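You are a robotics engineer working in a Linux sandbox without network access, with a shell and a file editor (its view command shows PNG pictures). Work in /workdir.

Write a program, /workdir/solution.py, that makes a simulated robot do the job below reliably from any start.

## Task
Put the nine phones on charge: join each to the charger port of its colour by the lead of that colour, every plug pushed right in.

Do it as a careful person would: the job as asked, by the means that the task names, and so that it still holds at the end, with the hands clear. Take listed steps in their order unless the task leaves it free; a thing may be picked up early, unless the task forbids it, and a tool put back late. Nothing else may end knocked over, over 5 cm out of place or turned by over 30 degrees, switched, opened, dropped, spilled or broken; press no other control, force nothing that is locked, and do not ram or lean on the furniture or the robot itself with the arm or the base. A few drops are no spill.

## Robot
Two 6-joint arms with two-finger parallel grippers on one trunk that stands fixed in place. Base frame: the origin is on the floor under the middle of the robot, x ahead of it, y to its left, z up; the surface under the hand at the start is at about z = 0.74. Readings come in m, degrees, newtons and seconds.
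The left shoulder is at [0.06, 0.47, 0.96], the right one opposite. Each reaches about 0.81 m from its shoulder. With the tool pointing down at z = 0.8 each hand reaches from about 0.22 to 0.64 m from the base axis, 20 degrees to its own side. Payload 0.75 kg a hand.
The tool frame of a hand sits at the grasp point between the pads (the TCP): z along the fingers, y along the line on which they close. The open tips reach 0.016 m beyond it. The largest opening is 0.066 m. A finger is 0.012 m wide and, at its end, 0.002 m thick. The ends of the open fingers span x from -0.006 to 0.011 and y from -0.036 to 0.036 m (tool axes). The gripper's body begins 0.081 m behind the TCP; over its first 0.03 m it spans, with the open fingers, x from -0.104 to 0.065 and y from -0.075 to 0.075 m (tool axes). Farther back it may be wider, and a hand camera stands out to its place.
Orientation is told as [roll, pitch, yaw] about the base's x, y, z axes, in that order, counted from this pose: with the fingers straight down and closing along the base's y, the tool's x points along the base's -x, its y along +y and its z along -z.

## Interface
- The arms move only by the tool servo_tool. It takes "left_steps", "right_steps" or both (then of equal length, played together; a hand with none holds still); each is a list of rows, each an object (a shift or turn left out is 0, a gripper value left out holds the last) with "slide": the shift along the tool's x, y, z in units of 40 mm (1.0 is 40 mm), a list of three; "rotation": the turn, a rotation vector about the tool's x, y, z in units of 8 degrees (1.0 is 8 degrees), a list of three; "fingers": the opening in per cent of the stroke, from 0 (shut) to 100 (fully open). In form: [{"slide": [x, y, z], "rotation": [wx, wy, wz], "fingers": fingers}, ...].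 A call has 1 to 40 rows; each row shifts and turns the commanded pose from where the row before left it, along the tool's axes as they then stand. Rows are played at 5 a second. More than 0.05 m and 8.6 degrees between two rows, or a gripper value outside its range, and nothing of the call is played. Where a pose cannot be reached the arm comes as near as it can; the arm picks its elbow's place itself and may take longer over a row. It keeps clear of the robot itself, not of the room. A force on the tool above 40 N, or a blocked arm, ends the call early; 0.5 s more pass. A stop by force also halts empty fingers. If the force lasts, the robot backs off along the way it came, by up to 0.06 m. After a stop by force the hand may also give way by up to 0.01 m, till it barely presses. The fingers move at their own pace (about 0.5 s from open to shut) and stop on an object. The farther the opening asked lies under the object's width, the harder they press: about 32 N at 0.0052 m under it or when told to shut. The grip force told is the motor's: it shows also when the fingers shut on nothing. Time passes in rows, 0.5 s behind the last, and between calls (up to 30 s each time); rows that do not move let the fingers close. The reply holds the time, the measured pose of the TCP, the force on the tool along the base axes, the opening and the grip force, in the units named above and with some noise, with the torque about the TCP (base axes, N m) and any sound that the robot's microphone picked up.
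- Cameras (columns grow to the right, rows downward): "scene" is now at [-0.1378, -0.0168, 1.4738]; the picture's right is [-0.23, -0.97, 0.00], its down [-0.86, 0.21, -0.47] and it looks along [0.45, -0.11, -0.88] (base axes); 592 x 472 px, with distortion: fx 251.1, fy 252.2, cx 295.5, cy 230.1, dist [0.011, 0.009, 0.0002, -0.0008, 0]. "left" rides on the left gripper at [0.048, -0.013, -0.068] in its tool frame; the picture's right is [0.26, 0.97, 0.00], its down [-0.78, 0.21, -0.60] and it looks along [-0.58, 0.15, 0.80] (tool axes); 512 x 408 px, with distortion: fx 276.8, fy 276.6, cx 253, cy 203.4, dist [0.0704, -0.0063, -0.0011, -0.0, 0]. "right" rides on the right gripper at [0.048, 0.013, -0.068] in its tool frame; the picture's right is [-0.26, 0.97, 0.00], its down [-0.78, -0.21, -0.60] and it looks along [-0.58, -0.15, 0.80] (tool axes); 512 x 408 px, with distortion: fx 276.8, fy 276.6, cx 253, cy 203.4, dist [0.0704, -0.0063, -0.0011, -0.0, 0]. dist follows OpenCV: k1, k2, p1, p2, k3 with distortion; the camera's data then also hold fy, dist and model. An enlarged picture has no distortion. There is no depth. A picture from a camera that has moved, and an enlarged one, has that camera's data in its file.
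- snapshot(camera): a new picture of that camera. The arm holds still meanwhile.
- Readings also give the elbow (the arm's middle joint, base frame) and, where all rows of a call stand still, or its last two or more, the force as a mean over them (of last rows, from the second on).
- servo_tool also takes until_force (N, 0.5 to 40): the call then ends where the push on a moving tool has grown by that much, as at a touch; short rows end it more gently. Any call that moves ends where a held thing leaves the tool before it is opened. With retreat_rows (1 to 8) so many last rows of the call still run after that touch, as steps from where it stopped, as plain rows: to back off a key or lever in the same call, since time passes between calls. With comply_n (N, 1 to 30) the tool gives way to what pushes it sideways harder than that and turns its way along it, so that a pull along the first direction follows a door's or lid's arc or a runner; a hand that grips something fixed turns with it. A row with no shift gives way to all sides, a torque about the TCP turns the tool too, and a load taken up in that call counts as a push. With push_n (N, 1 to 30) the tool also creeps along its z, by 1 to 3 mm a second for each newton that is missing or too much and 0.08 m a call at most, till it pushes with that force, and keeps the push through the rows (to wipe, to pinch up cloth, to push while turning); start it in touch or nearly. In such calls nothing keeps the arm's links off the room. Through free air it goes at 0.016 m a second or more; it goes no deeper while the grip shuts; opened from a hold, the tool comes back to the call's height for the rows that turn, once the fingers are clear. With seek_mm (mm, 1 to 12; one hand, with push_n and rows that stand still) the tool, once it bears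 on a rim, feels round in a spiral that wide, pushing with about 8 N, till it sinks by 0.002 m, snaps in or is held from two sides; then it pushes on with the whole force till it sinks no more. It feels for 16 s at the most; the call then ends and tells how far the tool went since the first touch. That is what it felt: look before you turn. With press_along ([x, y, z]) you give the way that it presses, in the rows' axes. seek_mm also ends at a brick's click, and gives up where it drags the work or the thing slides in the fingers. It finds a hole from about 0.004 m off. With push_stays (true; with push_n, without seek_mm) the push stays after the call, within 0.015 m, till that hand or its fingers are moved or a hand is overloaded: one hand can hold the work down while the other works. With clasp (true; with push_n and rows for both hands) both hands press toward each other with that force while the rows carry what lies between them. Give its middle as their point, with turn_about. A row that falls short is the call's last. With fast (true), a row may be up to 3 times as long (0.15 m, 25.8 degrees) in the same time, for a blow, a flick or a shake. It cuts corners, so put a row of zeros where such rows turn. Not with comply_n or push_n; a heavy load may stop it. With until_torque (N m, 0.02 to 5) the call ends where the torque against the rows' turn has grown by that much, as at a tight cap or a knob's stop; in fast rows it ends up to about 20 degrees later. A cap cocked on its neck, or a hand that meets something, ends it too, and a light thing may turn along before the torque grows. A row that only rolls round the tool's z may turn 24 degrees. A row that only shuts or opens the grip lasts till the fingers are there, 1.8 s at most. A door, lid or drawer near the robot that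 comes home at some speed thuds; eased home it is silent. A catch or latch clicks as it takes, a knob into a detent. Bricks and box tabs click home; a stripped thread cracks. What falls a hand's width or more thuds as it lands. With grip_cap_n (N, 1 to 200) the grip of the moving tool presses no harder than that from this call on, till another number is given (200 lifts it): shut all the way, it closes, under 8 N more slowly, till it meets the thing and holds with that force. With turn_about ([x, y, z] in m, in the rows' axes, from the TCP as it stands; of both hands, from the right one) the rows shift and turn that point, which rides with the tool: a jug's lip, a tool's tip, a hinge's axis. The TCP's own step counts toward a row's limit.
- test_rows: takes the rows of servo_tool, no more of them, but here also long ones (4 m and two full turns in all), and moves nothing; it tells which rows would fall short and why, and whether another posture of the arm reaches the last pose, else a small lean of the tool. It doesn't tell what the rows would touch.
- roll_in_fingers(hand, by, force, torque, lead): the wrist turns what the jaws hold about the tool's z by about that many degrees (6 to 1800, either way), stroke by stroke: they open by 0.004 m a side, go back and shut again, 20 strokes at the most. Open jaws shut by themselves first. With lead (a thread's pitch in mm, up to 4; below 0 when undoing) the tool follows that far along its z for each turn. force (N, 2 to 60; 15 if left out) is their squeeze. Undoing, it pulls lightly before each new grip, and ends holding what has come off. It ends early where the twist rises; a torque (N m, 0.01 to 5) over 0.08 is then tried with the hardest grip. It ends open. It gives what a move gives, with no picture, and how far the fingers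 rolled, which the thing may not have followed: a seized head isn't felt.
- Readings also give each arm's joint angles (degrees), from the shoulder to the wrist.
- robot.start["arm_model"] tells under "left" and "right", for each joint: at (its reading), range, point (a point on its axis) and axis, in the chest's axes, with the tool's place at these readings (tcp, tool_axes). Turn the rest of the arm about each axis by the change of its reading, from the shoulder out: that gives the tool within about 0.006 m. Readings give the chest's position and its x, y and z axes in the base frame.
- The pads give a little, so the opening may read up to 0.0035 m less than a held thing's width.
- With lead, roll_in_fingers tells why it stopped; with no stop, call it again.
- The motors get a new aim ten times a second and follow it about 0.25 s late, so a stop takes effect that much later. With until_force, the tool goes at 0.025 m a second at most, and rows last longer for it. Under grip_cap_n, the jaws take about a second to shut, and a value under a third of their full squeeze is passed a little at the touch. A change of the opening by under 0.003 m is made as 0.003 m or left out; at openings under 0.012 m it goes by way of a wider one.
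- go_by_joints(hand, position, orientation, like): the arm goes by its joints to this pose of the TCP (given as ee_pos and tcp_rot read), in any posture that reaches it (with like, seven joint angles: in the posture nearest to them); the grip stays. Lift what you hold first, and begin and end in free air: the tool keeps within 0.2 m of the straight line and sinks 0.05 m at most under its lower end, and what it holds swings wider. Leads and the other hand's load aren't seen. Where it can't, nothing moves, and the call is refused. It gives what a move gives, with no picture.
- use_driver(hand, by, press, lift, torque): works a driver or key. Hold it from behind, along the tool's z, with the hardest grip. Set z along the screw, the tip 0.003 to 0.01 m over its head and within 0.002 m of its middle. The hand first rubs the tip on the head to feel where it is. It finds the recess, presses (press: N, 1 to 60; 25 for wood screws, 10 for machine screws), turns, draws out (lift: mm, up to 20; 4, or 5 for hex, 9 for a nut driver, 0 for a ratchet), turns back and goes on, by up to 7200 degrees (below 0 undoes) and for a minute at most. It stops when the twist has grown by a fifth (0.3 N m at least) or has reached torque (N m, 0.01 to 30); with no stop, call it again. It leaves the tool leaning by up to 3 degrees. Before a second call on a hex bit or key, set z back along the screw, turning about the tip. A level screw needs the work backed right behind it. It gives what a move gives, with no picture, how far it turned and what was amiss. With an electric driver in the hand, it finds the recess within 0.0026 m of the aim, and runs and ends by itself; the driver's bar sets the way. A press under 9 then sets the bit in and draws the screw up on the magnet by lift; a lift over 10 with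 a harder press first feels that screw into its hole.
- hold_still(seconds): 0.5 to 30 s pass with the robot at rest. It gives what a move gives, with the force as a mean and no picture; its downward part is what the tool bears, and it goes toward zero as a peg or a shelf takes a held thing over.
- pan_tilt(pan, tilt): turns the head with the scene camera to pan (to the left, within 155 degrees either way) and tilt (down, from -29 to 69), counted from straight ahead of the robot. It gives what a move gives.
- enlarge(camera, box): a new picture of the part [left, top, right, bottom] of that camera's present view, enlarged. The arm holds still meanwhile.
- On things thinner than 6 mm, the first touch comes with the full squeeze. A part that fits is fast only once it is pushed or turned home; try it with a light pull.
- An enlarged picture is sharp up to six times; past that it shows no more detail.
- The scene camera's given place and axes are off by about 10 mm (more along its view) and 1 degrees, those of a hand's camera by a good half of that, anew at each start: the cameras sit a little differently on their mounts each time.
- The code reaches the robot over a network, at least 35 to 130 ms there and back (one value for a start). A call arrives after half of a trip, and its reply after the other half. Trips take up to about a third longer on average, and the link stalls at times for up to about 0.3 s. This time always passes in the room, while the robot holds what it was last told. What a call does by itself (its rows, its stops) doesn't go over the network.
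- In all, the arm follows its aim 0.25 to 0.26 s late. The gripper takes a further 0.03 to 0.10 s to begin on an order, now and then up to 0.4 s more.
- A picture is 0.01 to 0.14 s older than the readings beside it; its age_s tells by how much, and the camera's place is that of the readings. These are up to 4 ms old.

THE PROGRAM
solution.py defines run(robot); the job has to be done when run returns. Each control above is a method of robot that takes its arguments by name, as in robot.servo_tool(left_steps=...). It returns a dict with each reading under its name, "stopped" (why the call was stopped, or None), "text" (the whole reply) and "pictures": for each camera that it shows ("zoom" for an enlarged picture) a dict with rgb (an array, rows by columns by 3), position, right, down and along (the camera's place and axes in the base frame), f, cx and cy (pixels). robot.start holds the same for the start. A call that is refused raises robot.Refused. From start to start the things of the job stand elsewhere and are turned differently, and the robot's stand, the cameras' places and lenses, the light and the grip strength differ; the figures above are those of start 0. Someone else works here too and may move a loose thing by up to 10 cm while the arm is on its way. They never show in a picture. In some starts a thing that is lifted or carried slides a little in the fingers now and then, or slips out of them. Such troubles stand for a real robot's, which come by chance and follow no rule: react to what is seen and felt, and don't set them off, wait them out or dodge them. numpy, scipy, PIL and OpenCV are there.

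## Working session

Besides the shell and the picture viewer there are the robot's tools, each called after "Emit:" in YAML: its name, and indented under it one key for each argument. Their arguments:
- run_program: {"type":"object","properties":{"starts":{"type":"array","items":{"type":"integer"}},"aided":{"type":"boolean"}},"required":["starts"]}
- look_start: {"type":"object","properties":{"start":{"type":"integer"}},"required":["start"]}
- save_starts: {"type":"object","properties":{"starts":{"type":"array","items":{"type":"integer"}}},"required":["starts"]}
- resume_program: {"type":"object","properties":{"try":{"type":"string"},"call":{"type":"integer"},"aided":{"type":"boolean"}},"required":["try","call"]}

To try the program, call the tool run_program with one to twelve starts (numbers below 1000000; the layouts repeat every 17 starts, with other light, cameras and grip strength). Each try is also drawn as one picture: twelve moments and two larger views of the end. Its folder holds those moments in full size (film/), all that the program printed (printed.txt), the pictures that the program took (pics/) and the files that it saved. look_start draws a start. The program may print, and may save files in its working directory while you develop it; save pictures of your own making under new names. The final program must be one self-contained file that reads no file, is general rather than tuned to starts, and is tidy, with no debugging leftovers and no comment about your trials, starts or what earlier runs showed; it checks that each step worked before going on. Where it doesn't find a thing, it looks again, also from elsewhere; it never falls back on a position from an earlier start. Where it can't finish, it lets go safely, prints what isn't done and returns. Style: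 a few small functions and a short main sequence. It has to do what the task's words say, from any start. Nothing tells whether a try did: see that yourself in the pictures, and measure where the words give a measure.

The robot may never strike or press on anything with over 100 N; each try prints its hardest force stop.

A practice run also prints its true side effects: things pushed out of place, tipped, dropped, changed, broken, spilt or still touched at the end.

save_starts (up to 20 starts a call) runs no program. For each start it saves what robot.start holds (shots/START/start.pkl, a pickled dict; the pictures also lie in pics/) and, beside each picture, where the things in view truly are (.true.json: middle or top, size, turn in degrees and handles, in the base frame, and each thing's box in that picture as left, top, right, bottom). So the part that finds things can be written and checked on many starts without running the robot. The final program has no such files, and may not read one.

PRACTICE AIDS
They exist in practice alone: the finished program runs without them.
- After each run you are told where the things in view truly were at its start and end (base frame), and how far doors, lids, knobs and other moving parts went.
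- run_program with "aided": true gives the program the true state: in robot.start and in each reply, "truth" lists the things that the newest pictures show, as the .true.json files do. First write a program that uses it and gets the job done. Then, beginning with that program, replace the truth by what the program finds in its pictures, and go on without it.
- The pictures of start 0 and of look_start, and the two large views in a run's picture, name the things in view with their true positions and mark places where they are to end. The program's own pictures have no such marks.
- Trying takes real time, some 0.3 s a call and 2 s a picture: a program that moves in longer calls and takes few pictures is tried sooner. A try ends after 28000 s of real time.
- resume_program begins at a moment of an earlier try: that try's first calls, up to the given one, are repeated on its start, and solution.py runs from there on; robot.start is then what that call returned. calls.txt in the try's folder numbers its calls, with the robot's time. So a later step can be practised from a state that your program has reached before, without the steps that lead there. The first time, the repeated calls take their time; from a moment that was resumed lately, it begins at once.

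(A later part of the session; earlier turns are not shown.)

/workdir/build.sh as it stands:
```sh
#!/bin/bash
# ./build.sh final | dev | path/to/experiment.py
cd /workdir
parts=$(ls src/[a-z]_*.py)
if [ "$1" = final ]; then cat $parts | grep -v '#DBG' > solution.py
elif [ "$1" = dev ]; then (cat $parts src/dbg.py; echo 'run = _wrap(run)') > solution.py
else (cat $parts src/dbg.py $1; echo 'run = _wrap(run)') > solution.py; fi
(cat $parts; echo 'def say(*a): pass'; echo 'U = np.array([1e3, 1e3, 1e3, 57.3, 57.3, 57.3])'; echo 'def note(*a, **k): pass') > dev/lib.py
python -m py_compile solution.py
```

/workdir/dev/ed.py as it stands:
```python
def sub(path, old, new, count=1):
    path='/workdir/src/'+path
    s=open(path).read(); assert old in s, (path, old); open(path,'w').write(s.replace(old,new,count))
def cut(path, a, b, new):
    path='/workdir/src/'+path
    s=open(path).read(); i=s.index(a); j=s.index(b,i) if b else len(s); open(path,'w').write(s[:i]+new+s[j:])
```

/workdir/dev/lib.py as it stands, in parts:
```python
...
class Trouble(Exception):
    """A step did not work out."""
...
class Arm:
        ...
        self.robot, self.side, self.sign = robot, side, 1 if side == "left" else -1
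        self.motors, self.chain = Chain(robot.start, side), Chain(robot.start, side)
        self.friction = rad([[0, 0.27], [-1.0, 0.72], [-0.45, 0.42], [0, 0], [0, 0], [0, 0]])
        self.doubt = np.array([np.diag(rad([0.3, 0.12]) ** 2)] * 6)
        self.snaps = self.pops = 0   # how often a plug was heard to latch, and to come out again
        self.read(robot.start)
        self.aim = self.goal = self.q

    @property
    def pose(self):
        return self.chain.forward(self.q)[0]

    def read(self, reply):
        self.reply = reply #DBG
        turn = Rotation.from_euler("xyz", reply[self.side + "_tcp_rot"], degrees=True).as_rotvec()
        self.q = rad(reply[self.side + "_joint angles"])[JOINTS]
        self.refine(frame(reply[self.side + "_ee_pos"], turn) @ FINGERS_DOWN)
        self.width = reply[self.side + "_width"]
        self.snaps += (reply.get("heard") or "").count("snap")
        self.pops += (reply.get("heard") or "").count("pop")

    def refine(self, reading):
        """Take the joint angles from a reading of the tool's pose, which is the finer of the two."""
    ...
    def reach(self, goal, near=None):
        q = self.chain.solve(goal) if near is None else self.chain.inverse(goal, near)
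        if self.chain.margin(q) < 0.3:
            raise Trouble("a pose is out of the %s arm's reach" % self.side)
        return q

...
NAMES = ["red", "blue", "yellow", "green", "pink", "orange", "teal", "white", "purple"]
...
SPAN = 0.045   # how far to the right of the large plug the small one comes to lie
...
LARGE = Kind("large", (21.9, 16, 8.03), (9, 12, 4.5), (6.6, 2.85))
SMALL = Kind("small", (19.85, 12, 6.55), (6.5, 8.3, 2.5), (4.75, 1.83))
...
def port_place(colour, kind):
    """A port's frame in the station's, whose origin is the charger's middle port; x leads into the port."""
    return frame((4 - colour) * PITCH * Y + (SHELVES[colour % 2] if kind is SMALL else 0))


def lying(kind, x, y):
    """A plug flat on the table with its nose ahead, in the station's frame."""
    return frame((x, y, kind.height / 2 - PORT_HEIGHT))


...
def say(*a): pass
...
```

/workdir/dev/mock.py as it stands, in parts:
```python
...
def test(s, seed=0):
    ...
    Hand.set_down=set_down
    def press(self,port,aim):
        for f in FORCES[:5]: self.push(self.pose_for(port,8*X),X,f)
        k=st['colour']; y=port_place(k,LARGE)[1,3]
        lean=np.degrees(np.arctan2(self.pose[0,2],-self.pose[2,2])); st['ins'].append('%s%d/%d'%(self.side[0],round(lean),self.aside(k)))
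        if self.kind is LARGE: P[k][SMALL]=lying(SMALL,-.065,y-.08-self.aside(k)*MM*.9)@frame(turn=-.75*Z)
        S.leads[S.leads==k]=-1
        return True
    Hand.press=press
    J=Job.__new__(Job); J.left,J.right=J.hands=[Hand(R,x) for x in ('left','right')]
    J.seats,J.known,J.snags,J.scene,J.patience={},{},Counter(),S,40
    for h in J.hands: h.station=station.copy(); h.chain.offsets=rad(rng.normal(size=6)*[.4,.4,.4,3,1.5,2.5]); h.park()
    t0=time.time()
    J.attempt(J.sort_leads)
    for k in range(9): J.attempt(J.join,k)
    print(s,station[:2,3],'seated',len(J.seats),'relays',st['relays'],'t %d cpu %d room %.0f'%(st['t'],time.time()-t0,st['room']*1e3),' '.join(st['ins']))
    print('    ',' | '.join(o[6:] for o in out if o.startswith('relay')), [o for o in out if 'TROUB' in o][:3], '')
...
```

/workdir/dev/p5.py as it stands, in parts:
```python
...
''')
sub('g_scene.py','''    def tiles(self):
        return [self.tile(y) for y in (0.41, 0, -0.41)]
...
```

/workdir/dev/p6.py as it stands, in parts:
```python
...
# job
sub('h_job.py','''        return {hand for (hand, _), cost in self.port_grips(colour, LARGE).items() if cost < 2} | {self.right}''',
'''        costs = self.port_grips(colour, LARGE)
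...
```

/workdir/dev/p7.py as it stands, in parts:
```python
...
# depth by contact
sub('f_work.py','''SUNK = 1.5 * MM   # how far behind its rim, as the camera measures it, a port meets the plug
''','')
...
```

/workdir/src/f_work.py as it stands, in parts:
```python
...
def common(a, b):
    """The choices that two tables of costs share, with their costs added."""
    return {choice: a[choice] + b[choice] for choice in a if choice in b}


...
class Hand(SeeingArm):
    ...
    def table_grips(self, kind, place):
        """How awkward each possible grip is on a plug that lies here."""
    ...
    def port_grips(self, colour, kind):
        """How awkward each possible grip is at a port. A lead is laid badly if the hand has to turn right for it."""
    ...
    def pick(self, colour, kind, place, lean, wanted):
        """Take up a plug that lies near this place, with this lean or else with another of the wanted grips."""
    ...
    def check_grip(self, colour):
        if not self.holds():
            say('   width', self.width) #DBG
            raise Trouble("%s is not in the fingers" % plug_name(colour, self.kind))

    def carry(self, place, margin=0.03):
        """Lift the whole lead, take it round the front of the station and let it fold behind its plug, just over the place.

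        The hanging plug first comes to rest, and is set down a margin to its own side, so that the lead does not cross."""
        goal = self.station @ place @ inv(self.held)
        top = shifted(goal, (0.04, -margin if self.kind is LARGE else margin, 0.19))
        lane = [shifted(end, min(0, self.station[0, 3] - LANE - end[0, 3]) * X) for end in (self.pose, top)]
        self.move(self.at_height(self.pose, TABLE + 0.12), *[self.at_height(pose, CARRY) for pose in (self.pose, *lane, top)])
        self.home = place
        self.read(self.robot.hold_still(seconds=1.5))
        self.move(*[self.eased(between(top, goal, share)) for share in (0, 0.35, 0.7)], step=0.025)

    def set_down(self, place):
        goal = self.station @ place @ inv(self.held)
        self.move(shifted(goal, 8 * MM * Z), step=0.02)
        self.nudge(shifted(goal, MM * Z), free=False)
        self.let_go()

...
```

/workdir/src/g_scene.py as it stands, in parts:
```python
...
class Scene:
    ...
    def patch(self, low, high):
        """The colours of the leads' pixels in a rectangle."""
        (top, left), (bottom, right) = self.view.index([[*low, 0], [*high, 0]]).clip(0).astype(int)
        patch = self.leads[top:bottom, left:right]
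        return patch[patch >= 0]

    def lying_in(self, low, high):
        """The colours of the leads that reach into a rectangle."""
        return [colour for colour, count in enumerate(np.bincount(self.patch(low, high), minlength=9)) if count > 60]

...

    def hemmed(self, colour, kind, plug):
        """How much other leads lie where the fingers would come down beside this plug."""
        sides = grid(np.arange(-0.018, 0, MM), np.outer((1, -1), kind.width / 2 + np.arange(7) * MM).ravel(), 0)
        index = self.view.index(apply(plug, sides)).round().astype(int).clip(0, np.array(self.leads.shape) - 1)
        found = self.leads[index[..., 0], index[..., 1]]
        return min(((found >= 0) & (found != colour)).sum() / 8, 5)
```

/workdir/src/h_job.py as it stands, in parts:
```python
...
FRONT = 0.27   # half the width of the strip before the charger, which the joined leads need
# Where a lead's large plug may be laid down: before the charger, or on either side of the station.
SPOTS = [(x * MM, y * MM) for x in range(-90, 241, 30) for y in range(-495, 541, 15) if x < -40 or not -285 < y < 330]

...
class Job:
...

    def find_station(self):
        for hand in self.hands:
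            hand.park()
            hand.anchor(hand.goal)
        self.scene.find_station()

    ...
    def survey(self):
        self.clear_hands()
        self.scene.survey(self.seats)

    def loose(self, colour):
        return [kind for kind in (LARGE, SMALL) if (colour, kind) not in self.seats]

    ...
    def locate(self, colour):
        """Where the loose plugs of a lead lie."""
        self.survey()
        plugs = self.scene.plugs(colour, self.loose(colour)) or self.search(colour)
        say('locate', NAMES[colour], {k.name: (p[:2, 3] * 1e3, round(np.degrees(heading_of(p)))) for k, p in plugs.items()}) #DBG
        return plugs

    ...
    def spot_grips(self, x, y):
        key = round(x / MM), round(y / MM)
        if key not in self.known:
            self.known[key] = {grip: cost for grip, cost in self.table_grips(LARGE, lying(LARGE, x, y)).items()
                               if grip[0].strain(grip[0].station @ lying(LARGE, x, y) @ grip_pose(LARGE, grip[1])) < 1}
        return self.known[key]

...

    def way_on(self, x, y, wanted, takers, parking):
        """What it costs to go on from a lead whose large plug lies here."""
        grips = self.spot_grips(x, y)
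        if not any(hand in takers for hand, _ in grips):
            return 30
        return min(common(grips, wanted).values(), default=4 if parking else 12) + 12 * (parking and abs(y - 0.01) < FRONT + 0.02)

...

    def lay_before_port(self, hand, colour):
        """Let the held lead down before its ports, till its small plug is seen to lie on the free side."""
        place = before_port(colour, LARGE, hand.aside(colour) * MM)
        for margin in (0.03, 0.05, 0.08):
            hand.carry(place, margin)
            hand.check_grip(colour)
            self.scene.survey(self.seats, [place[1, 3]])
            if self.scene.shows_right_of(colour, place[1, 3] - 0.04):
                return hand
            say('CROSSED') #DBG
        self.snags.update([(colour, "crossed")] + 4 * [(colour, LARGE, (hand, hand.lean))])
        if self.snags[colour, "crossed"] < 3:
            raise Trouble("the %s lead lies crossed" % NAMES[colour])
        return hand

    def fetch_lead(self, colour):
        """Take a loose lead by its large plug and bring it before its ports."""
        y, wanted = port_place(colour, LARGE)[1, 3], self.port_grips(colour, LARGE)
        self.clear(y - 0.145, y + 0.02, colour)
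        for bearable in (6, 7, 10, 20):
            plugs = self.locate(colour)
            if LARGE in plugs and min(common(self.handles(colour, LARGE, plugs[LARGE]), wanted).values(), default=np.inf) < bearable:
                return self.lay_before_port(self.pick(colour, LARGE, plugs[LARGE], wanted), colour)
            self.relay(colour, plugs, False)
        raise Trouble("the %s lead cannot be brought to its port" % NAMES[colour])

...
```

View /workdir/tmp/a.png

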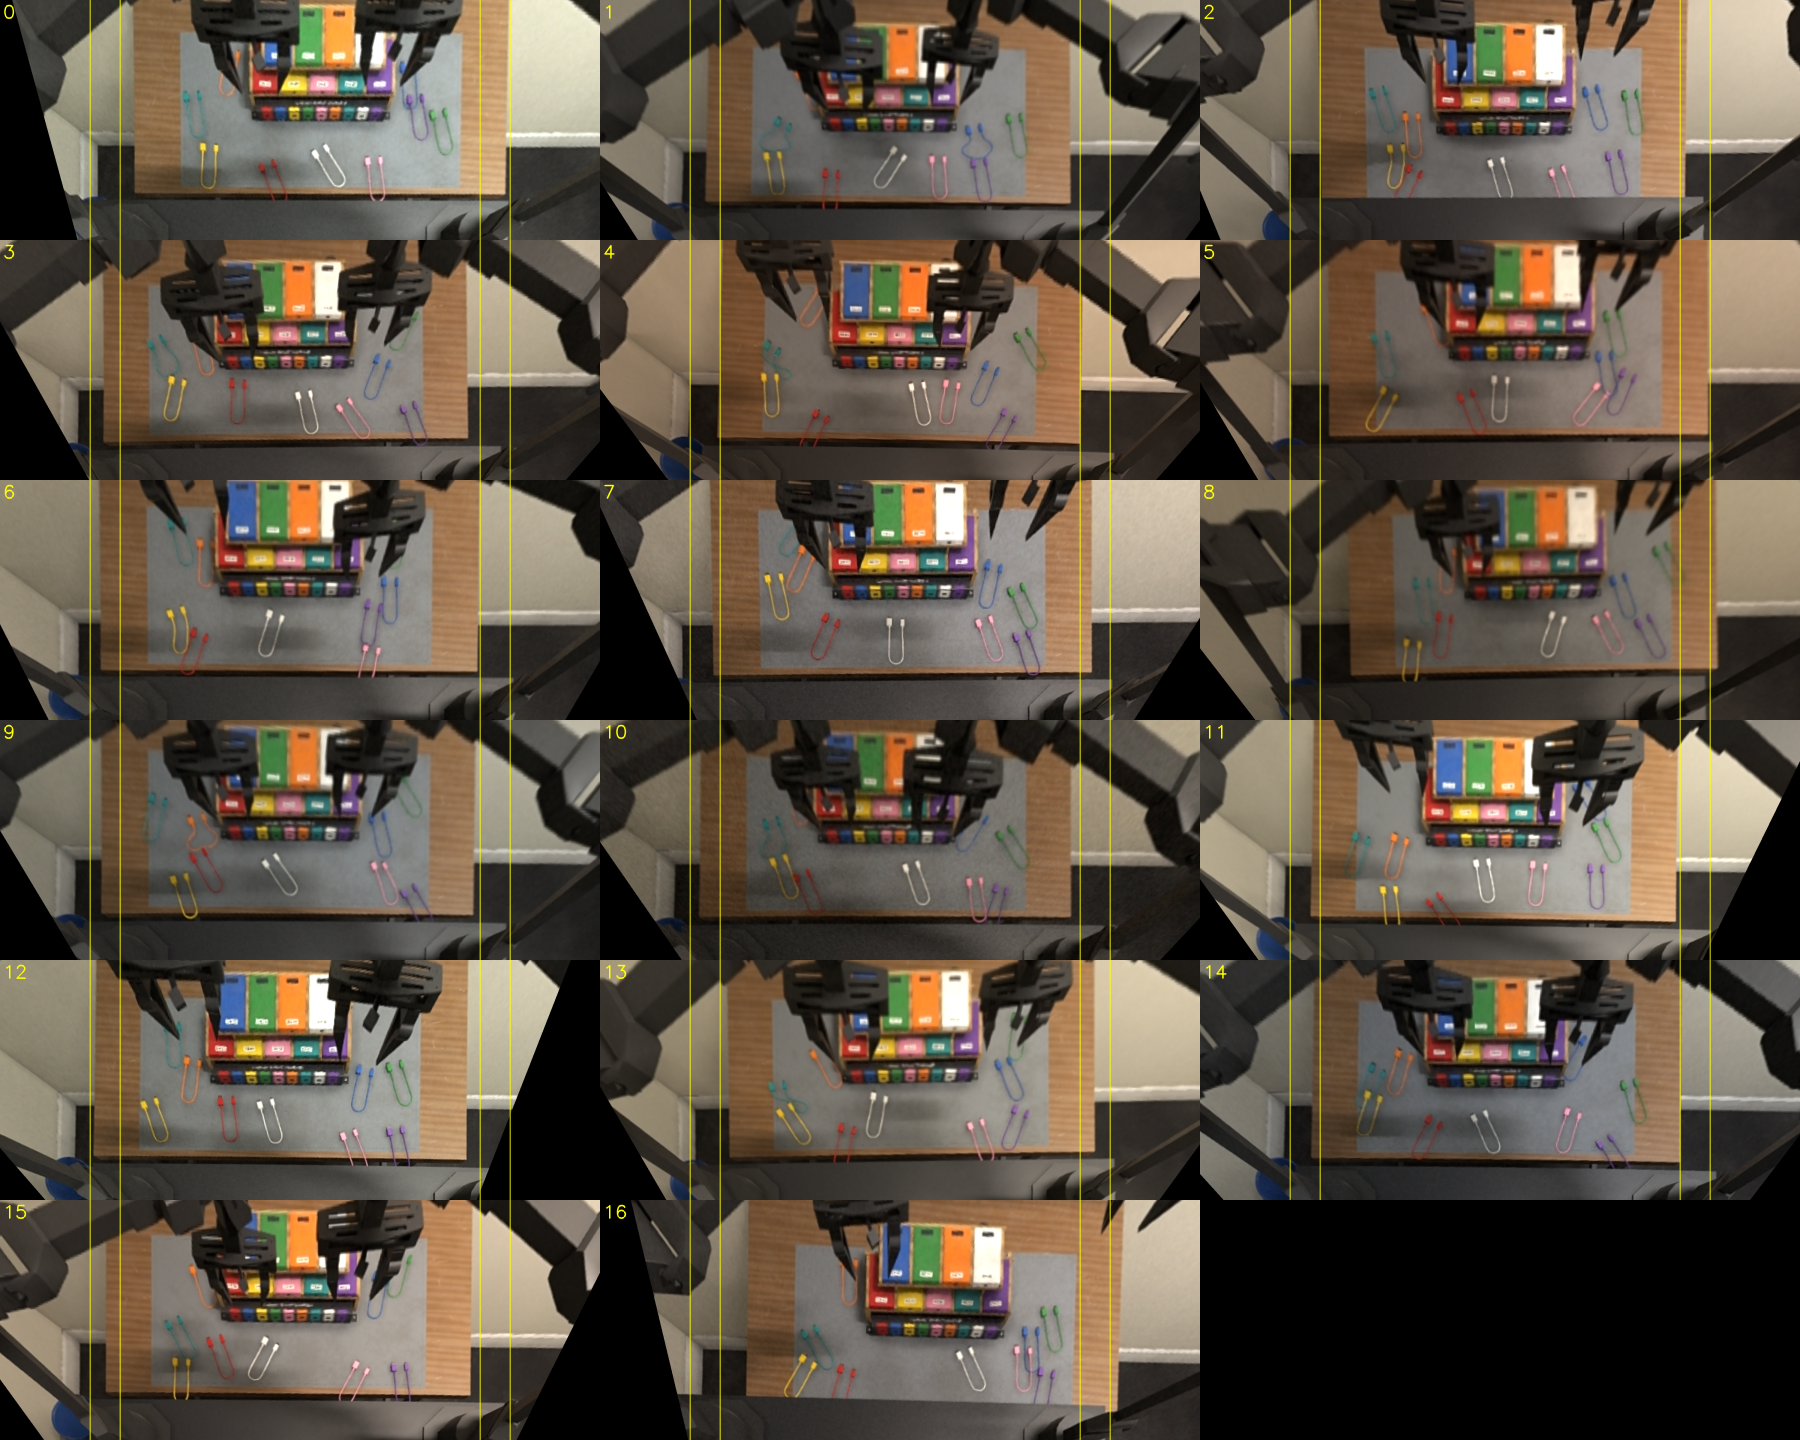

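```bash
cd /workdir/dev && cat > p8.py <<'E'
from ed import *
sub('h_job.py','range(-495, 541, 15)','range(-480, 541, 15)')
cut('h_job.py','    def way_on(','    def lay_before_port','''    def way_on(self, x, y, wanted, takers, strip):
        """What it costs to go on from a lead whose large plug lies here, if that strip before the charger is needed first."""
        grips = self.spot_grips(x, y)
        if not any(hand in takers for hand, _ in grips):
            return 60
        if strip is None:
            return min(common(grips, wanted).values(), default=12)
        return min(common(grips, wanted).values(), default=4) + 6 * (abs(y) < FRONT) + 25 * (strip[0] - 0.025 < y < FRONT + 0.03)

    def plan_relay(self, colour, plugs, strip):
        """The plug by which to take a lead, and where to lay it."""
        handles = {kind: self.handles(colour, kind, place) for kind, place in plugs.items()}
        wanted = self.port_grips(colour, LARGE)
        takers = self.takers(colour) if strip else {hand for hand, _ in wanted}
        taken = min([port_place(*plug)[1, 3] - 0.07 for plug in self.seats], default=1)
        best = np.inf, None
        for least, x, y in sorted((self.scene.crowding(colour, x, y) + abs(x + 0.06) * 2 + abs(y) * 2, x, y) for x, y in SPOTS):
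            if least > best[0]:
                break
            for kind, grips in handles.items() if not taken < y < FRONT + 0.03 else ():
                ways = common(grips, self.spot_grips(x, y - SPAN * (kind is SMALL)))
                if ways:
                    cost = least + min(ways.values()) + 3 * (kind is SMALL) + self.way_on(x, y, wanted, takers, strip)
                    best = min(best, (cost, kind, x, y - SPAN * (kind is SMALL)), key=lambda option: option[0])
        if best[1] is None:
            raise Trouble("no hand can take the %s lead" % NAMES[colour])
        say('relay', NAMES[colour], strip and np.round(strip, 2), round(best[0], 1), best[1].name, np.round(best[2:], 3), round(self.scene.crowding(colour, *best[2:]), 1)) #DBG
        return best[1:]

    def relay(self, colour, plugs, strip=None):
        """Lay a lead somewhere better: outside that strip, or else within reach of a hand that can plug it in."""
        kind, x, y = self.plan_relay(colour, plugs, strip)
        hand = self.pick(colour, kind, plugs[kind], self.spot_grips(x, y))
        hand.carry(lying(kind, x, y))
        hand.check_grip(colour)
        hand.set_down(lying(kind, x, y))

    def in_reach(self, colour, plugs):
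        takers = self.takers(colour)
        return any(hand in takers for kind, plug in plugs.items() for hand, _ in self.table_grips(kind, plug))

    def park_lead(self, colour, strip):
        """Lay a lead outside a strip before the charger, where it needs no handing over from left to right any more."""
        for _ in range(4):
            plugs = self.locate(colour)
            if self.in_reach(colour, plugs) and colour not in self.scene.lying_in(strip):
                return
            self.relay(colour, plugs, strip)

    def clear(self, strip, but):
        """Park the loose leads that reach into a strip before the charger."""
        self.survey()
        for colour in self.scene.lying_in(strip):
            if colour != but and len(self.loose(colour)) == 2 and self.snags[colour, "parking"] < 3:
                self.snags[colour, "parking"] += 1
                self.park_lead(colour, strip)
                self.snags[colour, "parking"] = 0

    def sort_leads(self):
        """While the middle is free, pass to the right hand the leads whose ports only it can reach."""
        middle = np.array([-0.11, 0.05]) - self.right.station[1, 3]
        self.survey()
        for colour in range(9):
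            if not self.in_reach(colour, self.scene.plugs(colour, self.loose(colour))):
                self.clear(tuple(middle), colour)
                self.park_lead(colour, tuple(middle))

''')
sub('h_job.py','''        middle = np.array([-0.11, 0.05]) - self.right.station[1, 3]
''','''        middle = -0.11 - self.right.station[1, 3], 0.05 - self.right.station[1, 3]
''')
sub('h_job.py','self.clear(tuple(middle), colour)','self.clear(middle, colour)')
sub('h_job.py','self.park_lead(colour, tuple(middle))','self.park_lead(colour, middle)')
sub('h_job.py','self.clear(y - 0.145, y + 0.02, colour)','self.clear((y - 0.145, y + 0.02), colour)')
sub('h_job.py','self.relay(colour, plugs, False)','self.relay(colour, plugs)')
cut('g_scene.py','    def lying_in','    def hemmed','''    def lying_in(self, strip):
        """The colours of the leads that reach into a strip before the charger, given by its right and left edge."""
        counts = np.bincount(self.patch((-0.22, strip[0]), (0, strip[1])), minlength=9)
        return [colour for colour in range(9) if counts[colour] > 60]

    def crowding(self, colour, x, y):
        """How much the other leads are in the way of this one, if its large plug is laid here."""
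        within, beside = ((self.patch((x - 0.15 - gap, y - 0.085 - gap), (x + 0.012 + gap, y + 0.018 + gap)) != colour).sum()
                          for gap in (0, 0.02))
        return min(within / 20, 20) + min(beside / 200, 2)

''')
sub('f_work.py','def carry(self, place, margin=0.03):','def carry(self, place, margin=0.015):')
E
python p8.py && cd .. && ./build.sh dev && cd dev && sed -i 's/    Hand.press=press/    Hand.press=lambda *a:(press(*a),0)/' mock.py && time python mock.py 2>&1 | cut -c1-420
```

```text
0 [ 0.48 -0.07] seated 18 relays 8 t 828 cpu 19 room 0 l30/40 l30/40 l30/40 l30/40 r30/40 l30/22 r20/40 r30/40 r30/40 r30/40 r25/40 r30/40 r10/40 r30/40 r30/40 r30/40 r20/40 r30/40
     white [-0.04  0.12] 1.7 large [ 0.21 -0.39] 0.0 | yellow [-0.04  0.12] 32.8 large [-0.06  0.04] 0.0 | yellow [-0.04  0.12] 3.0 large [-0.09 -0.27] 0.6 | orange [-0.04  0.12] 32.6 large [-0.06  0.04] 0.0 | orange [-0.04  0.12] 3.3 large [ 0.12 -0.48] 1.0 | teal [-0.04  0.12] 31.7 large [-0.06  0.06] 0.0 | teal [-0.04  0.12] 5.7 large [-0.06 -0.48] 0.0 | blue None 1.7 large [-0.06  0.06] 0.0 [] 
1 [0.48 0.03] seated 18 relays 9 t 862 cpu 22 room 0 l30/40 l20/40 l30/40 l25/40 l30/40 l25/40 l30/40 l30/40 r30/40 l30/40 r25/40 r35/40 r10/40 r30/40 r30/40 r30/40 r30/40 r30/40
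     pink [-0.14  0.02] 3.3 large [ 0.24 -0.41] 0.0 | white [-0.14  0.02] 5.1 small [ 0.21 -0.33] 22 | orange [-0.14  0.02] 31.9 large [-0.06 -0.01] 0.0 | orange [-0.14  0.02] 5.3 large [ 0.15 -0.48] 3.0 | teal [-0.14  0.02] 32.7 large [-0.06 -0.01] 0.0 | teal [-0.14  0.02] 8.2 large [-0.06 -0.48] 1.1 | blue None 0.9 large [-0.06 -0.01] 0.0 | green None 1.5 large [-0.06 -0.01] 0.0 | purple [-0.27 -0.11] 1.7 large [-0
2 [ 0.43 -0.02] seated 18 relays 6 t 775 cpu 20 room 0 l10/40 l20/40 l30/40 l25/40 l35/40 l30/40 r20/40 l30/40 r35/40 r30/40 r10/40 r30/40 r30/40 r30/40 r30/40 r30/40 r10/40 r30/40
     white [-0.09  0.07] 3.8 large [ 0.24 -0.48] 1.6 | orange [-0.09  0.07] 32.1 large [-0.06  0.  ] 0.0 | orange [-0.09  0.07] 7.1 large [ 0.03 -0.48] 1.3 | teal [-0.09  0.07] 31.7 large [-0.06  0.  ] 0.0 | teal [-0.09  0.07] 10.4 large [-0.09 -0.26] 3.6 | blue None 0.9 large [-0.06  0.  ] 0.0 [] 
3 [0.48 0.03] seated 18 relays 8 t 831 cpu 20 room 0 l30/40 l20/40 l30/40 l25/40 l10/40 l30/40 l30/40 l30/40 r30/40 l30/40 r20/40 r35/40 r10/40 r30/40 r30/40 r30/40 r10/40 r30/40
     white [-0.14  0.02] 1.8 large [ 0.21 -0.48] 0.0 | orange [-0.14  0.02] 31.3 large [-0.06 -0.01] 0.0 | orange [-0.14  0.02] 5.8 large [ 0.06 -0.41] 2.0 | teal [-0.14  0.02] 31.3 large [-0.06 -0.01] 0.0 | teal [-0.14  0.02] 9.4 large [-0.06 -0.48] 2.0 | blue None 0.3 large [-0.06 -0.01] 0.0 | green None 0.3 large [-0.06 -0.01] 0.0 | pink None 3.6 large [-0.06 -0.04] 0.0 [] 
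4 [0.48 0.03] seated 18 relays 8 t 831 cpu 19 room 0 l10/40 l25/40 l30/40 l25/40 l10/40 l30/40 l30/40 l30/40 r30/40 l30/40 r10/40 r35/40 r20/40 r30/40 r30/40 r30/40 r30/40 r30/40
     pink [-0.14  0.02] 4.2 large [ 0.24 -0.48] 0.8 | white [-0.14  0.02] 3.4 large [ 0.18 -0.28] 2.0 | orange [-0.14  0.02] 33.8 large [-0.06 -0.01] 0.0 | orange [-0.14  0.02] 7.8 large [-0.03 -0.43] 0.0 | teal [-0.14  0.02] 31.3 large [-0.06 -0.01] 0.0 | teal [-0.14  0.02] 7.9 large [ 0.03 -0.34] 4.8 | blue None 0.3 large [-0.06 -0.01] 0.0 | green None 0.4 large [-0.06 -0.01] 0.0 [] 
5 [ 0.48 -0.06] seated 18 relays 8 t 827 cpu 17 room 0 l30/40 l30/40 l30/40 l30/40 r30/40 l30/40 r25/40 r35/40 r30/40 r30/40 r20/40 r30/40 r10/40 r30/40 r30/40 r30/40 r30/40 r30/40
     white [-0.05  0.11] 1.7 large [ 0.21 -0.41] 0.0 | orange [-0.05  0.11] 31.8 large [-0.06  0.04] 0.0 | orange [-0.05  0.11] 4.6 large [ 0.06 -0.48] 0.5 | teal [-0.05  0.11] 32.0 large [-0.06  0.06] 0.0 | teal [-0.05  0.11] 7.0 large [-0.06 -0.07] 0.5 | blue None 1.9 large [-0.06  0.04] 0.0 | yellow None 4.4 large [-0.09  0.04] 0.0 | teal [-0.1   0.06] 9.3 large [-0.09 -0.48] 1.9 [] 
6 [0.48 0.03] seated 18 relays 9 t 856 cpu 18 room 0 l10/40 l20/40 l30/40 l25/40 l35/40 l25/40 l30/40 l30/40 r30/40 l30/40 r30/40 r35/40 r30/40 r30/40 r10/40 r30/40 r30/40 r30/40
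     orange [-0.14  0.02] 31.4 large [-0.06 -0.03] 0.0 | orange [-0.14  0.02] 1.7 large [ 0.18 -0.42] 0.1 | teal [-0.14  0.02] 31.4 large [-0.06 -0.03] 0.0 | teal [-0.14  0.02] 3.1 large [-0.09 -0.38] 0.7 | white [-0.14  0.02] 31.4 large [-0.06 -0.01] 0.0 | white [-0.14  0.02] 7.4 large [-0.03 -0.48] 0.8 | blue None 0.4 large [-0.06 -0.01] 0.0 | green None 1.6 large [-0.06 -0.01] 0.0 | purple [-0.27 -0.11] 1.3 large 
7 [ 0.48 -0.01] seated 18 relays 7 t 805 cpu 17 room 0 l20/40 l25/40 l30/40 l30/40 l30/40 l30/40 r30/40 l30/22 r10/40 r30/40 r25/40 r30/40 r10/40 r30/40 r30/40 r30/40 r10/40 r30/40
     white [-0.1   0.06] 1.7 large [ 0.24 -0.38] 0.0 | orange [-0.1   0.06] 31.3 large [-0.06  0.  ] 0.0 | orange [-0.1   0.06] 2.3 large [ 0.15 -0.48] 0.0 | teal [-0.1   0.06] 35.0 large [-0.06  0.  ] 0.0 | teal [-0.1   0.06] 5.9 large [-0.03 -0.48] 0.2 | blue None 0.4 large [-0.06  0.  ] 0.0 | green None 3.3 large [-0.06  0.  ] 0.0 [] 
8 [ 0.48 -0.12] seated 18 relays 7 t 811 cpu 18 room 0 l30/40 l30/40 r20/40 l40/22 r30/40 r30/40 r30/40 r30/40 r10/40 r30/40 r30/40 r30/40 r30/40 r30/40 r20/40 r30/40 r30/22 r25/40
     yellow [0.01 0.17] 32.4 large [-0.06  0.1 ] 0.0 | yellow [0.01 0.17] 1.9 large [ 0.24 -0.28] 0.4 | orange [0.01 0.17] 31.6 large [-0.06  0.1 ] 0.0 | orange [0.01 0.17] 3.0 large [-0.09 -0.48] 0.0 | teal [0.01 0.17] 31.5 large [-0.06  0.1 ] 0.0 | teal [0.01 0.17] 13.4 large [ 0.24 -0.48] 11.0 | white [-0.06  0.11] 5.1 large [ 0.09 -0.28] 2.0 [] 
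9 [0.48 0.03] seated 18 relays 8 t 828 cpu 18 room 0 l30/40 l20/40 l30/40 l25/40 l30/40 l25/40 l30/40 l30/40 r30/40 l30/40 r20/40 r35/40 r10/40 r30/40 r30/40 r30/40 r10/40 r30/40
     white [-0.14  0.02] 3.0 large [ 0.18 -0.48] 0.0 | orange [-0.14  0.02] 31.4 large [-0.06 -0.01] 0.0 | orange [-0.14  0.02] 4.3 large [ 0.03 -0.39] 0.9 | teal [-0.14  0.02] 31.4 large [-0.06 -0.01] 0.0 | teal [-0.14  0.02] 8.0 large [-0.06 -0.48] 1.6 | blue None 0.5 large [-0.06 -0.01] 0.0 | green None 0.3 large [-0.06 -0.01] 0.0 | pink None 3.6 large [-0.06 -0.04] 0.0 [] 
10 [0.48 0.03] seated 18 relays 7 t 807 cpu 19 room 0 l30/40 l20/40 l30/40 l25/40 l30/40 l30/40 l30/40 l30/40 r35/40 l30/40 r25/40 r35/40 r10/40 r30/40 r30/40 r30/40 r30/40 r30/40
     white [-0.14  0.02] 1.7 large [ 0.24 -0.41] 0.0 | orange [-0.14  0.02] 31.3 large [-0.06 -0.01] 0.0 | orange [-0.14  0.02] 4.8 large [ 0.12 -0.48] 2.0 | teal [-0.14  0.02] 31.7 large [-0.06 -0.01] 0.0 | teal [-0.14  0.02] 8.9 large [-0.09 -0.48] 0.7 | blue None 1.0 large [-0.06 -0.01] 0.0 | green None 1.1 large [-0.06 -0.01] 0.0 [] 
11 [0.48 0.03] seated 18 relays 9 t 860 cpu 20 room 0 l30/40 l20/40 l30/40 l25/40 l25/40 l30/40 l30/40 l30/40 r30/40 l30/40 r30/40 r35/40 r20/40 r30/40 r30/40 r30/40 r35/40 r30/40
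     pink [-0.14  0.02] 3.4 large [ 0.21 -0.43] 0.0 | white [-0.14  0.02] 9.4 large [-0.06 -0.17] 0.0 | orange [-0.14  0.02] 32.7 large [-0.06 -0.01] 0.0 | orange [-0.14  0.02] 4.6 large [-0.06 -0.39] 2.0 | teal [-0.14  0.02] 32.2 large [-0.06 -0.01] 0.0 | teal [-0.14  0.02] 10.1 large [ 0.06 -0.48] 4.8 | blue None 0.5 large [-0.06 -0.01] 0.0 | green None 0.9 large [-0.06 -0.01] 0.0 | white [-0.19 -0.02] 1.2 large [ 
12 [0.48 0.08] seated 18 relays 7 t 805 cpu 19 room 0 l30/40 l20/40 l30/40 l20/40 l10/40 l25/40 l30/40 l25/40 l30/40 l30/40 l20/40 l30/22 r30/40 r30/40 r30/40 r30/40 r30/40 r30/40
     teal [-0.19 -0.03] 31.5 large [-0.06 -0.06] 0.0 | teal [-0.19 -0.03] 1.7 large [ 0.18 -0.47] 0.0 | white [0.03 0.19] 6.4 large [-0.06 -0.06] 0.0 | blue None 25.3 small [-0.06 -0.06] 22 | white [-0.06  0.11] 6.1 large [ 0.24 -0.34] 0.6 | green None 1.0 large [-0.06 -0.07] 0.0 | pink None 0.9 large [-0.06 -0.06] 0.0 [] 
13 [ 0.48 -0.02] seated 18 relays 7 t 812 cpu 18 room 0 l30/40 l25/40 l30/40 l25/40 l30/40 l30/40 r30/40 l35/22 r30/40 r30/40 r30/40 r30/40 r10/40 r30/40 r20/40 r30/40 r30/40 r30/40
     orange [-0.09  0.07] 31.3 large [-0.06  0.  ] 0.0 | orange [-0.09  0.07] 1.7 large [ 0.21 -0.43] 0.0 | teal [-0.09  0.07] 33.0 large [-0.06  0.03] 0.0 | teal [-0.09  0.07] 6.1 large [-0.03 -0.43] 0.0 | white [-0.09  0.07] 31.3 large [-0.06  0.  ] 0.0 | white [-0.09  0.07] 18.3 large [ 0.06 -0.48] 13.4 | blue None 1.0 large [-0.06  0.  ] 0.0 [] 
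14 [0.48 0.03] seated 18 relays 8 t 823 cpu 18 room 0 l10/40 l20/40 l30/40 l25/40 l10/40 l30/40 l30/40 l30/40 r30/40 l30/40 r30/40 r35/40 r20/40 r30/40 r30/40 r30/40 r30/40 r30/40
     white [-0.14  0.02] 2.6 large [ 0.21 -0.38] 0.0 | orange [-0.14  0.02] 31.5 large [-0.06 -0.01] 0.0 | orange [-0.14  0.02] 2.6 large [ 0.24 -0.48] 0.8 | teal [-0.14  0.02] 31.9 large [-0.06 -0.01] 0.0 | teal [-0.14  0.02] 5.1 large [ 0.06 -0.32] 2.0 | blue None 3.3 small [-0.06 -0.04] 0.0 | green None 2.0 large [-0.06 -0.04] 0.0 | purple None 3.3 large [-0.06 -0.21] 0.0 [] 
15 [0.48 0.03] seated 18 relays 8 t 837 cpu 18 room 0 l30/40 l20/40 l30/40 l25/40 l10/40 l30/40 l30/40 l30/40 r30/40 l30/40 r30/40 r35/40 r20/40 r30/40 r10/40 r30/40 r25/40 r30/40
     orange [-0.14  0.02] 31.3 large [-0.06 -0.01] 0.0 | orange [-0.14  0.02] 1.7 large [ 0.21 -0.45] 0.0 | teal [-0.14  0.02] 31.8 large [-0.06 -0.01] 0.0 | teal [-0.14  0.02] 4.2 large [ 0.06 -0.36] 1.0 | white [-0.14  0.02] 31.6 large [-0.06 -0.01] 0.0 | white [-0.14  0.02] 6.5 large [-0.03 -0.47] 0.0 | blue None 0.3 large [-0.06 -0.01] 0.0 | green None 1.3 large [-0.06 -0.01] 0.0 [] 
16 [ 0.44 -0.12] seated 18 relays 8 t 829 cpu 19 room 0 l30/40 l30/40 r10/40 l30/22 r30/40 r30/40 r20/40 r30/40 r10/40 r30/40 r30/40 r30/40 r20/40 r30/40 r30/40 r30/40 r30/40 r30/40
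     yellow [0.01 0.17] 34.1 large [-0.06  0.12] 0.0 | yellow [0.01 0.17] 1.8 large [ 0.24 -0.43] 0.0 | orange [0.01 0.17] 32.6 large [-0.06  0.09] 0.0 | orange [0.01 0.17] 2.1 large [-0.06 -0.48] 0.0 | teal [0.01 0.17] 31.5 large [-0.06  0.09] 0.0 | teal [0.01 0.17] 7.1 large [ 0.09 -0.48] 3.7 | white [-0.1   0.06] 6.4 large [ 0.24 -0.43] 2.4 | purple None 4.4 large [-0.09 -0.21] 0.0 [] 
real	6m27.993s
user	6m26.032s
sys	0m1.031s
```

```bash
cd /workdir/dev && cat > p9.py <<'E'
from ed import *
cut('g_scene.py','    def crowding','    def hemmed','''    def crowding(self, colour, x, y):
        """How much other leads are in the way if this one's large plug is laid here: most of all those that are needed before it."""
        plug, lead, around = (self.patch((x - back, y - right), (x + ahead, y + left)) for back, ahead, right, left in
                              ((0.035, 0.012, 0.022, 0.022), (0.145, 0.012, 0.08, 0.015), (0.16, 0.025, 0.095, 0.03)))
        return min(((plug != colour).sum() + (lead < colour).sum()) / 20, 20) + min((around != colour).sum() / 120, 8)

''')
sub('h_job.py','''        middle = -0.11 - self.right.station[1, 3], 0.05 - self.right.station[1, 3]
''','')
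sub('h_job.py','self.clear(middle, colour)','self.clear(self.middle, colour)')
sub('h_job.py','self.park_lead(colour, middle)','self.park_lead(colour, self.middle)')
sub('h_job.py','self.clear((y - 0.145, y + 0.02), colour)','self.clear((min(y - 0.145, self.middle[0]), y + 0.02), colour)')
sub('h_job.py','''    def find_station(self):
        for hand''','''    @property
    def middle(self):
        """The strip before the charger that both hands reach."""
        return -0.11 - self.right.station[1, 3], 0.05 - self.right.station[1, 3]

    def find_station(self):
        for hand''')
sub('h_job.py','round(self.scene.crowding(colour, *best[2:]), 1)','round(self.scene.crowding(colour, best[2], best[3] + SPAN * (best[1] is SMALL)), 1)')
E
python p9.py && cd .. && ./build.sh dev && cd dev && (OMP_NUM_THREADS=1 python mock.py 8 13 5 > ../tmp/m1 2>&1 & OMP_NUM_THREADS=1 python mock.py 12 16 4 > ../tmp/m2 2>&1; wait; cat ../tmp/m1 ../tmp/m2 | sed -E 's/ \[-?[0-9.]+ +-?[0-9. ]+\] ([0-9.]+) (large|small)/ \1 \2/g' | cut -c1-460)
```

```text
8 [ 0.48 -0.12] seated 18 relays 7 t 816 cpu 18 room 0 l30/40 l30/40 r20/40 l40/22 r30/40 r30/40 r30/40 r30/40 r10/40 r30/40 r30/40 r30/40 r30/40 r30/40 r20/40 r30/40 r30/22 r25/40
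     yellow 32.4 large [-0.06  0.1 ] 0.0 | yellow 1.5 large [ 0.24 -0.28] 0.0 | orange 31.6 large [-0.06  0.1 ] 0.0 | orange 3.0 large [-0.09 -0.47] 0.0 | teal 31.5 large [-0.06  0.1 ] 0.0 | teal 12.4 large [ 0.24 -0.48] 10.0 | white 6.0 large [ 0.09 -0.28] 2.9 [] 
13 [ 0.48 -0.02] seated 18 relays 7 t 813 cpu 17 room 0 l30/40 l25/40 l30/40 l25/40 l30/40 l30/40 r30/40 l35/22 r30/40 r30/40 r30/40 r30/40 r10/40 r30/40 r30/40 r30/40 r30/40 r30/40
     orange 31.3 large [-0.06  0.  ] 0.0 | orange 1.7 large [ 0.21 -0.43] 0.0 | teal 33.0 large [-0.06  0.03] 0.0 | teal 6.1 large [-0.03 -0.43] 0.0 | white 31.3 large [-0.06  0.  ] 0.0 | white 10.0 large [-0.09 -0.28] 8.0 | blue None 1.0 large [-0.06  0.  ] 0.0 [] 
5 [ 0.48 -0.06] seated 18 relays 7 t 806 cpu 17 room 0 l30/40 l30/40 l30/40 l30/40 r30/40 l30/40 r25/40 r35/40 r30/40 r30/40 r25/40 r30/40 r10/40 r30/40 r30/40 r30/40 r30/40 r30/40
     white 1.6 large [ 0.21 -0.39] 0.0 | orange 31.8 large [-0.06  0.04] 0.0 | orange 3.1 large [ 0.12 -0.48] 0.2 | teal 32.0 large [-0.06  0.06] 0.0 | teal 6.1 large [-0.06 -0.48] 0.0 | blue None 1.9 large [-0.06  0.04] 0.0 | yellow None 4.4 large [-0.09  0.04] 0.0 [] 
12 [0.48 0.08] seated 18 relays 6 t 781 cpu 18 room 0 l30/40 l20/40 l30/40 l20/40 l10/40 l25/40 l30/40 l25/40 l30/40 l30/40 l20/40 l30/22 r30/40 r30/40 r35/40 r30/40 r30/40 r30/40
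     teal 31.5 large [-0.06 -0.06] 0.0 | teal 1.7 large [ 0.18 -0.45] 0.0 | white 11.0 small [ 0.24 -0.38] 0.0 | blue None 3.3 small [-0.06 -0.06] 0.0 | green None 1.0 large [-0.06 -0.07] 0.0 | pink None 0.9 large [-0.06 -0.06] 0.0 [] 
16 [ 0.44 -0.12] seated 18 relays 8 t 829 cpu 20 room 0 l30/40 l30/40 r10/40 l30/22 r30/40 r30/40 r20/40 r30/40 r10/40 r30/40 r30/40 r30/40 r20/40 r30/40 r30/40 r30/40 r30/40 r30/40
     yellow 34.1 large [-0.06  0.12] 0.0 | yellow 1.8 large [ 0.24 -0.43] 0.0 | orange 32.6 large [-0.06  0.09] 0.0 | orange 2.1 large [-0.06 -0.48] 0.0 | teal 31.5 large [-0.06  0.09] 0.0 | teal 6.0 large [ 0.09 -0.48] 2.6 | white 5.2 large [ 0.24 -0.43] 1.2 | purple None 4.4 large [-0.09 -0.21] 0.0 [] 
4 [0.48 0.03] seated 18 relays 8 t 832 cpu 18 room 0 l10/40 l25/40 l30/40 l25/40 l10/40 l30/40 l30/40 l30/40 r30/40 l30/40 r10/40 r35/40 r30/40 r30/40 r30/40 r30/40 r30/40 r30/40
     pink 3.6 large [ 0.21 -0.28] 0.3 | white 2.3 large [ 0.24 -0.48] 0.4 | orange 33.8 large [-0.06 -0.01] 0.0 | orange 7.8 large [-0.03 -0.43] 0.0 | teal 31.3 large [-0.06 -0.01] 0.0 | teal 9.8 large [-0.09 -0.32] 8.0 | blue None 0.3 large [-0.06 -0.01] 0.0 | green None 0.4 large [-0.06 -0.01] 0.0 [] 
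```

```bash
cd /workdir && grep -E -A12 "relay .* small" runs/02[1-9]_start*/log.txt | grep -E "relay|locate|pick|TROUBLE" | grep -v 029_start68 | cut -c1-190 | head -40
```

```text
runs/021_start35/log.txt:52 relay white True 3.7 small (0.21, -0.345)
runs/021_start35/log.txt-55   pick right 25 [-80.44 -56.12 -17.57] [  0.09   1.49 -33.36]
runs/021_start35/log.txt-71 locate white {'large': (array([ 166.86, -286.56]), 36), 'small': (array([ 199.6 , -345.04]), 30)}
runs/021_start35/log.txt-77 locate red {'large': (array([-130.05,  211.  ]), 0), 'small': (array([-135.07,  169.  ]), 0)}
runs/021_start35/log.txt-80   pick left 30 [-131.12  214.19  -18.  ] [-0.06  0.66 -2.5 ]
runs/021_start38/log.txt:1951 relay pink False 1.5 small (-0.09, -0.105)
runs/021_start38/log.txt-1954   pick right 30 [-107.99 -101.6   -18.27] [  0.15   0.55 -52.29]
runs/021_start38/log.txt:3384 relay purple False 2.8 small (-0.09, -0.27)
runs/021_start38/log.txt-3390   pick right 30 [-149.37 -519.4   -22.46] [ -0.09   0.33 -55.16]
runs/021_start42/log.txt:800 relay yellow False 4.5 small (-0.06, 0.27)
runs/021_start42/log.txt-803   pick left 30 [-121.77  387.33  -17.94] [  1.92  -0.74 -10.62]
runs/021_start42/log.txt:821 relay yellow False 4.5 small (-0.06, 0.27)
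runs/021_start42/log.txt-824   pick left 30 [-58.71 266.53 -19.  ] [ 1.5   7.09 12.85]
runs/021_start42/log.txt:841 relay yellow False 4.5 small (-0.06, 0.27)
runs/021_start42/log.txt-844   pick left 30 [-59.59 272.52 -19.02] [ 1.    8.25 18.07]
runs/021_start42/log.txt:862 relay yellow False 4.5 small (-0.06, 0.27)
runs/021_start42/log.txt-865   pick left 30 [-61.47 272.85 -19.26] [ 0.82 10.38 15.29]
runs/021_start42/log.txt:886 relay yellow False 4.5 small (-0.06, 0.27)
runs/021_start42/log.txt-889   pick left 30 [-60.86 272.   -17.76] [ 1.51  1.32 14.23]
runs/021_start42/log.txt:905 relay yellow False 4.5 small (-0.06, 0.27)
runs/021_start42/log.txt-912 TROUBLE the yellow small plug is not where it was
runs/021_start42/log.txt-919 locate yellow {'large': (array([-78.29, 300.28]), 12), 'small': (array([-68.93, 265.04]), 24)}
runs/021_start42/log.txt-919 relay yellow False 7.3 large (-0.09, 0.06)
runs/022_start42/log.txt:31 relay white True 1.7 small [-0.09 -0.54]
runs/022_start42/log.txt-34   pick right 30 [ -60.78 -103.44  -18.5 ] [ -0.37   0.78 -18.51]
runs/022_start42/log.txt-50 locate white {'large': (array([-177.62, -511.59]), 72), 'small': (array([ -83.36, -555.62]), 48)}
runs/022_start42/log.txt-53 locate purple {'large': (array([ -78.  , -352.55]), 24), 'small': (array([ -60.93, -392.96]), 24)}
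runs/022_start42/log.txt-56   pick right 30 [ -64.25 -379.35  -18.77] [ 0.13 -0.19 26.2 ]
runs/024_start54/log.txt:214 relay teal True 7.6 small [-0.09 -0.36]
runs/024_start54/log.txt-217   pick right 30 [-97.96 -81.06 -19.21] [  0.11  -0.32 -29.81]
runs/024_start54/log.txt-223 TROUBLE something is in the way beside the teal small plug
runs/024_start54/log.txt-230 locate teal {'large': (array([-63.29, -16.28]), -12), 'small': (array([-98.4 , -75.96]), -30)}
runs/024_start54/log.txt-230 relay teal True 9.6 large [ 0.06 -0.41]
runs/024_start54/log.txt-233   pick right 20 [-61.21 -18.9  -20.48] [  0.02  -0.75 -11.32]
runs/024_start54/log.txt:246 relay teal True 10.1 small [-0.09 -0.36]
runs/024_start54/log.txt-249   pick right 35 [-96.24 -82.2  -20.32] [ -0.35  -2.26 -29.78]
runs/024_start54/log.txt-255 TROUBLE something is in the way beside the teal small plug
runs/024_start54/log.txt-262 locate teal {'large': (array([-63.29, -17.28]), -12), 'small': (array([-99.4 , -74.96]), -30)}
runs/024_start54/log.txt-262 relay teal True 11.8 large [-0.09 -0.32]
runs/024_start54/log.txt-265   pick right 25 [-61.81 -20.57 -20.07] [ -0.01  -0.34 -12.55]
```

```bash
cd /workdir/dev && cat > p10.py <<'E'
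from ed import *
cut('h_job.py','    def plan_relay','    def relay','''    def plan_relay(self, colour, plugs, strip):
        """The plug by which to take a lead, by preference the large one, and where to lay that plug."""
        handles = {kind: self.handles(colour, kind, place) for kind, place in plugs.items()}
        kind = min(handles, key=lambda kind: min(handles[kind].values(), default=np.inf) + 5 * (kind is SMALL))
        wanted, aside = self.port_grips(colour, LARGE), SPAN * (kind is SMALL)
        takers = self.takers(colour) if strip else {hand for hand, _ in wanted}
        taken = min([port_place(*plug)[1, 3] - 0.07 for plug in self.seats], default=1)
        best = np.inf, 0, 0
        for least, x, y in sorted((self.scene.crowding(colour, x, y) + abs(x + 0.06) * 2 + abs(y) * 2, x, y) for x, y in SPOTS):
            if least < best[0] and not taken < y < FRONT + 0.03:
                ways = common(handles[kind], self.spot_grips(x, y - aside))
                if ways:
                    best = min(best, (least + min(ways.values()) + self.way_on(x, y, wanted, takers, strip), x, y - aside))
        if best[0] == np.inf:
            raise Trouble("no hand can take the %s lead" % NAMES[colour])
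        say('relay', NAMES[colour], strip and np.round(strip, 2), round(best[0], 1), kind.name, np.round(best[1:], 3), round(self.scene.crowding(colour, best[1], best[2] + aside), 1)) #DBG
        return kind, *best[1:]

''')
E
python p10.py && cd .. && ./build.sh dev && cd dev && (OMP_NUM_THREADS=1 python mock.py 12 > ../tmp/m1 2>&1 & OMP_NUM_THREADS=1 python mock.py 14 > ../tmp/m2 2>&1; wait; cat ../tmp/m1 ../tmp/m2 | sed -E 's/ \[-?[0-9.]+ +-?[0-9. ]+\] ([0-9.]+) (large|small)/ \1 \2/g' | cut -c1-460); cd ..; python --version; rm -rf old/src_030; cp -r src old/src_030
```

```text
12 [0.48 0.08] seated 18 relays 7 t 807 cpu 18 room 0 l30/40 l20/40 l30/40 l20/40 l10/40 l25/40 l30/40 l25/40 l30/40 l30/40 l20/40 l30/22 r30/40 r30/40 r30/40 r30/40 r30/40 r30/40
     teal 31.5 large [-0.06 -0.06] 0.0 | teal 1.7 large [ 0.18 -0.45] 0.0 | white 31.4 large [-0.06 -0.06] 0.0 | white 5.5 large [ 0.24 -0.34] 0.0 | blue None 6.5 large [-0.09 -0.1 ] 0.1 | green None 1.0 large [-0.06 -0.07] 0.0 | pink None 0.9 large [-0.06 -0.06] 0.0 [] 
14 [0.48 0.03] seated 18 relays 8 t 821 cpu 17 room 0 l10/40 l20/40 l30/40 l25/40 l10/40 l30/40 l30/40 l30/40 r30/40 l30/40 r30/40 r35/40 r20/40 r30/40 r30/40 r30/40 r30/40 r30/40
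     white 2.6 large [ 0.21 -0.36] 0.0 | orange 31.5 large [-0.06 -0.01] 0.0 | orange 1.8 large [ 0.21 -0.47] 0.0 | teal 31.9 large [-0.06 -0.01] 0.0 | teal 3.5 large [ 0.03 -0.32] 0.0 | blue None 0.3 small [-0.06 -0.04] 0.0 | green None 2.0 large [-0.06 -0.04] 0.0 | purple None 3.3 large [-0.06 -0.21] 0.0 [] 
Python 3.13.15
```

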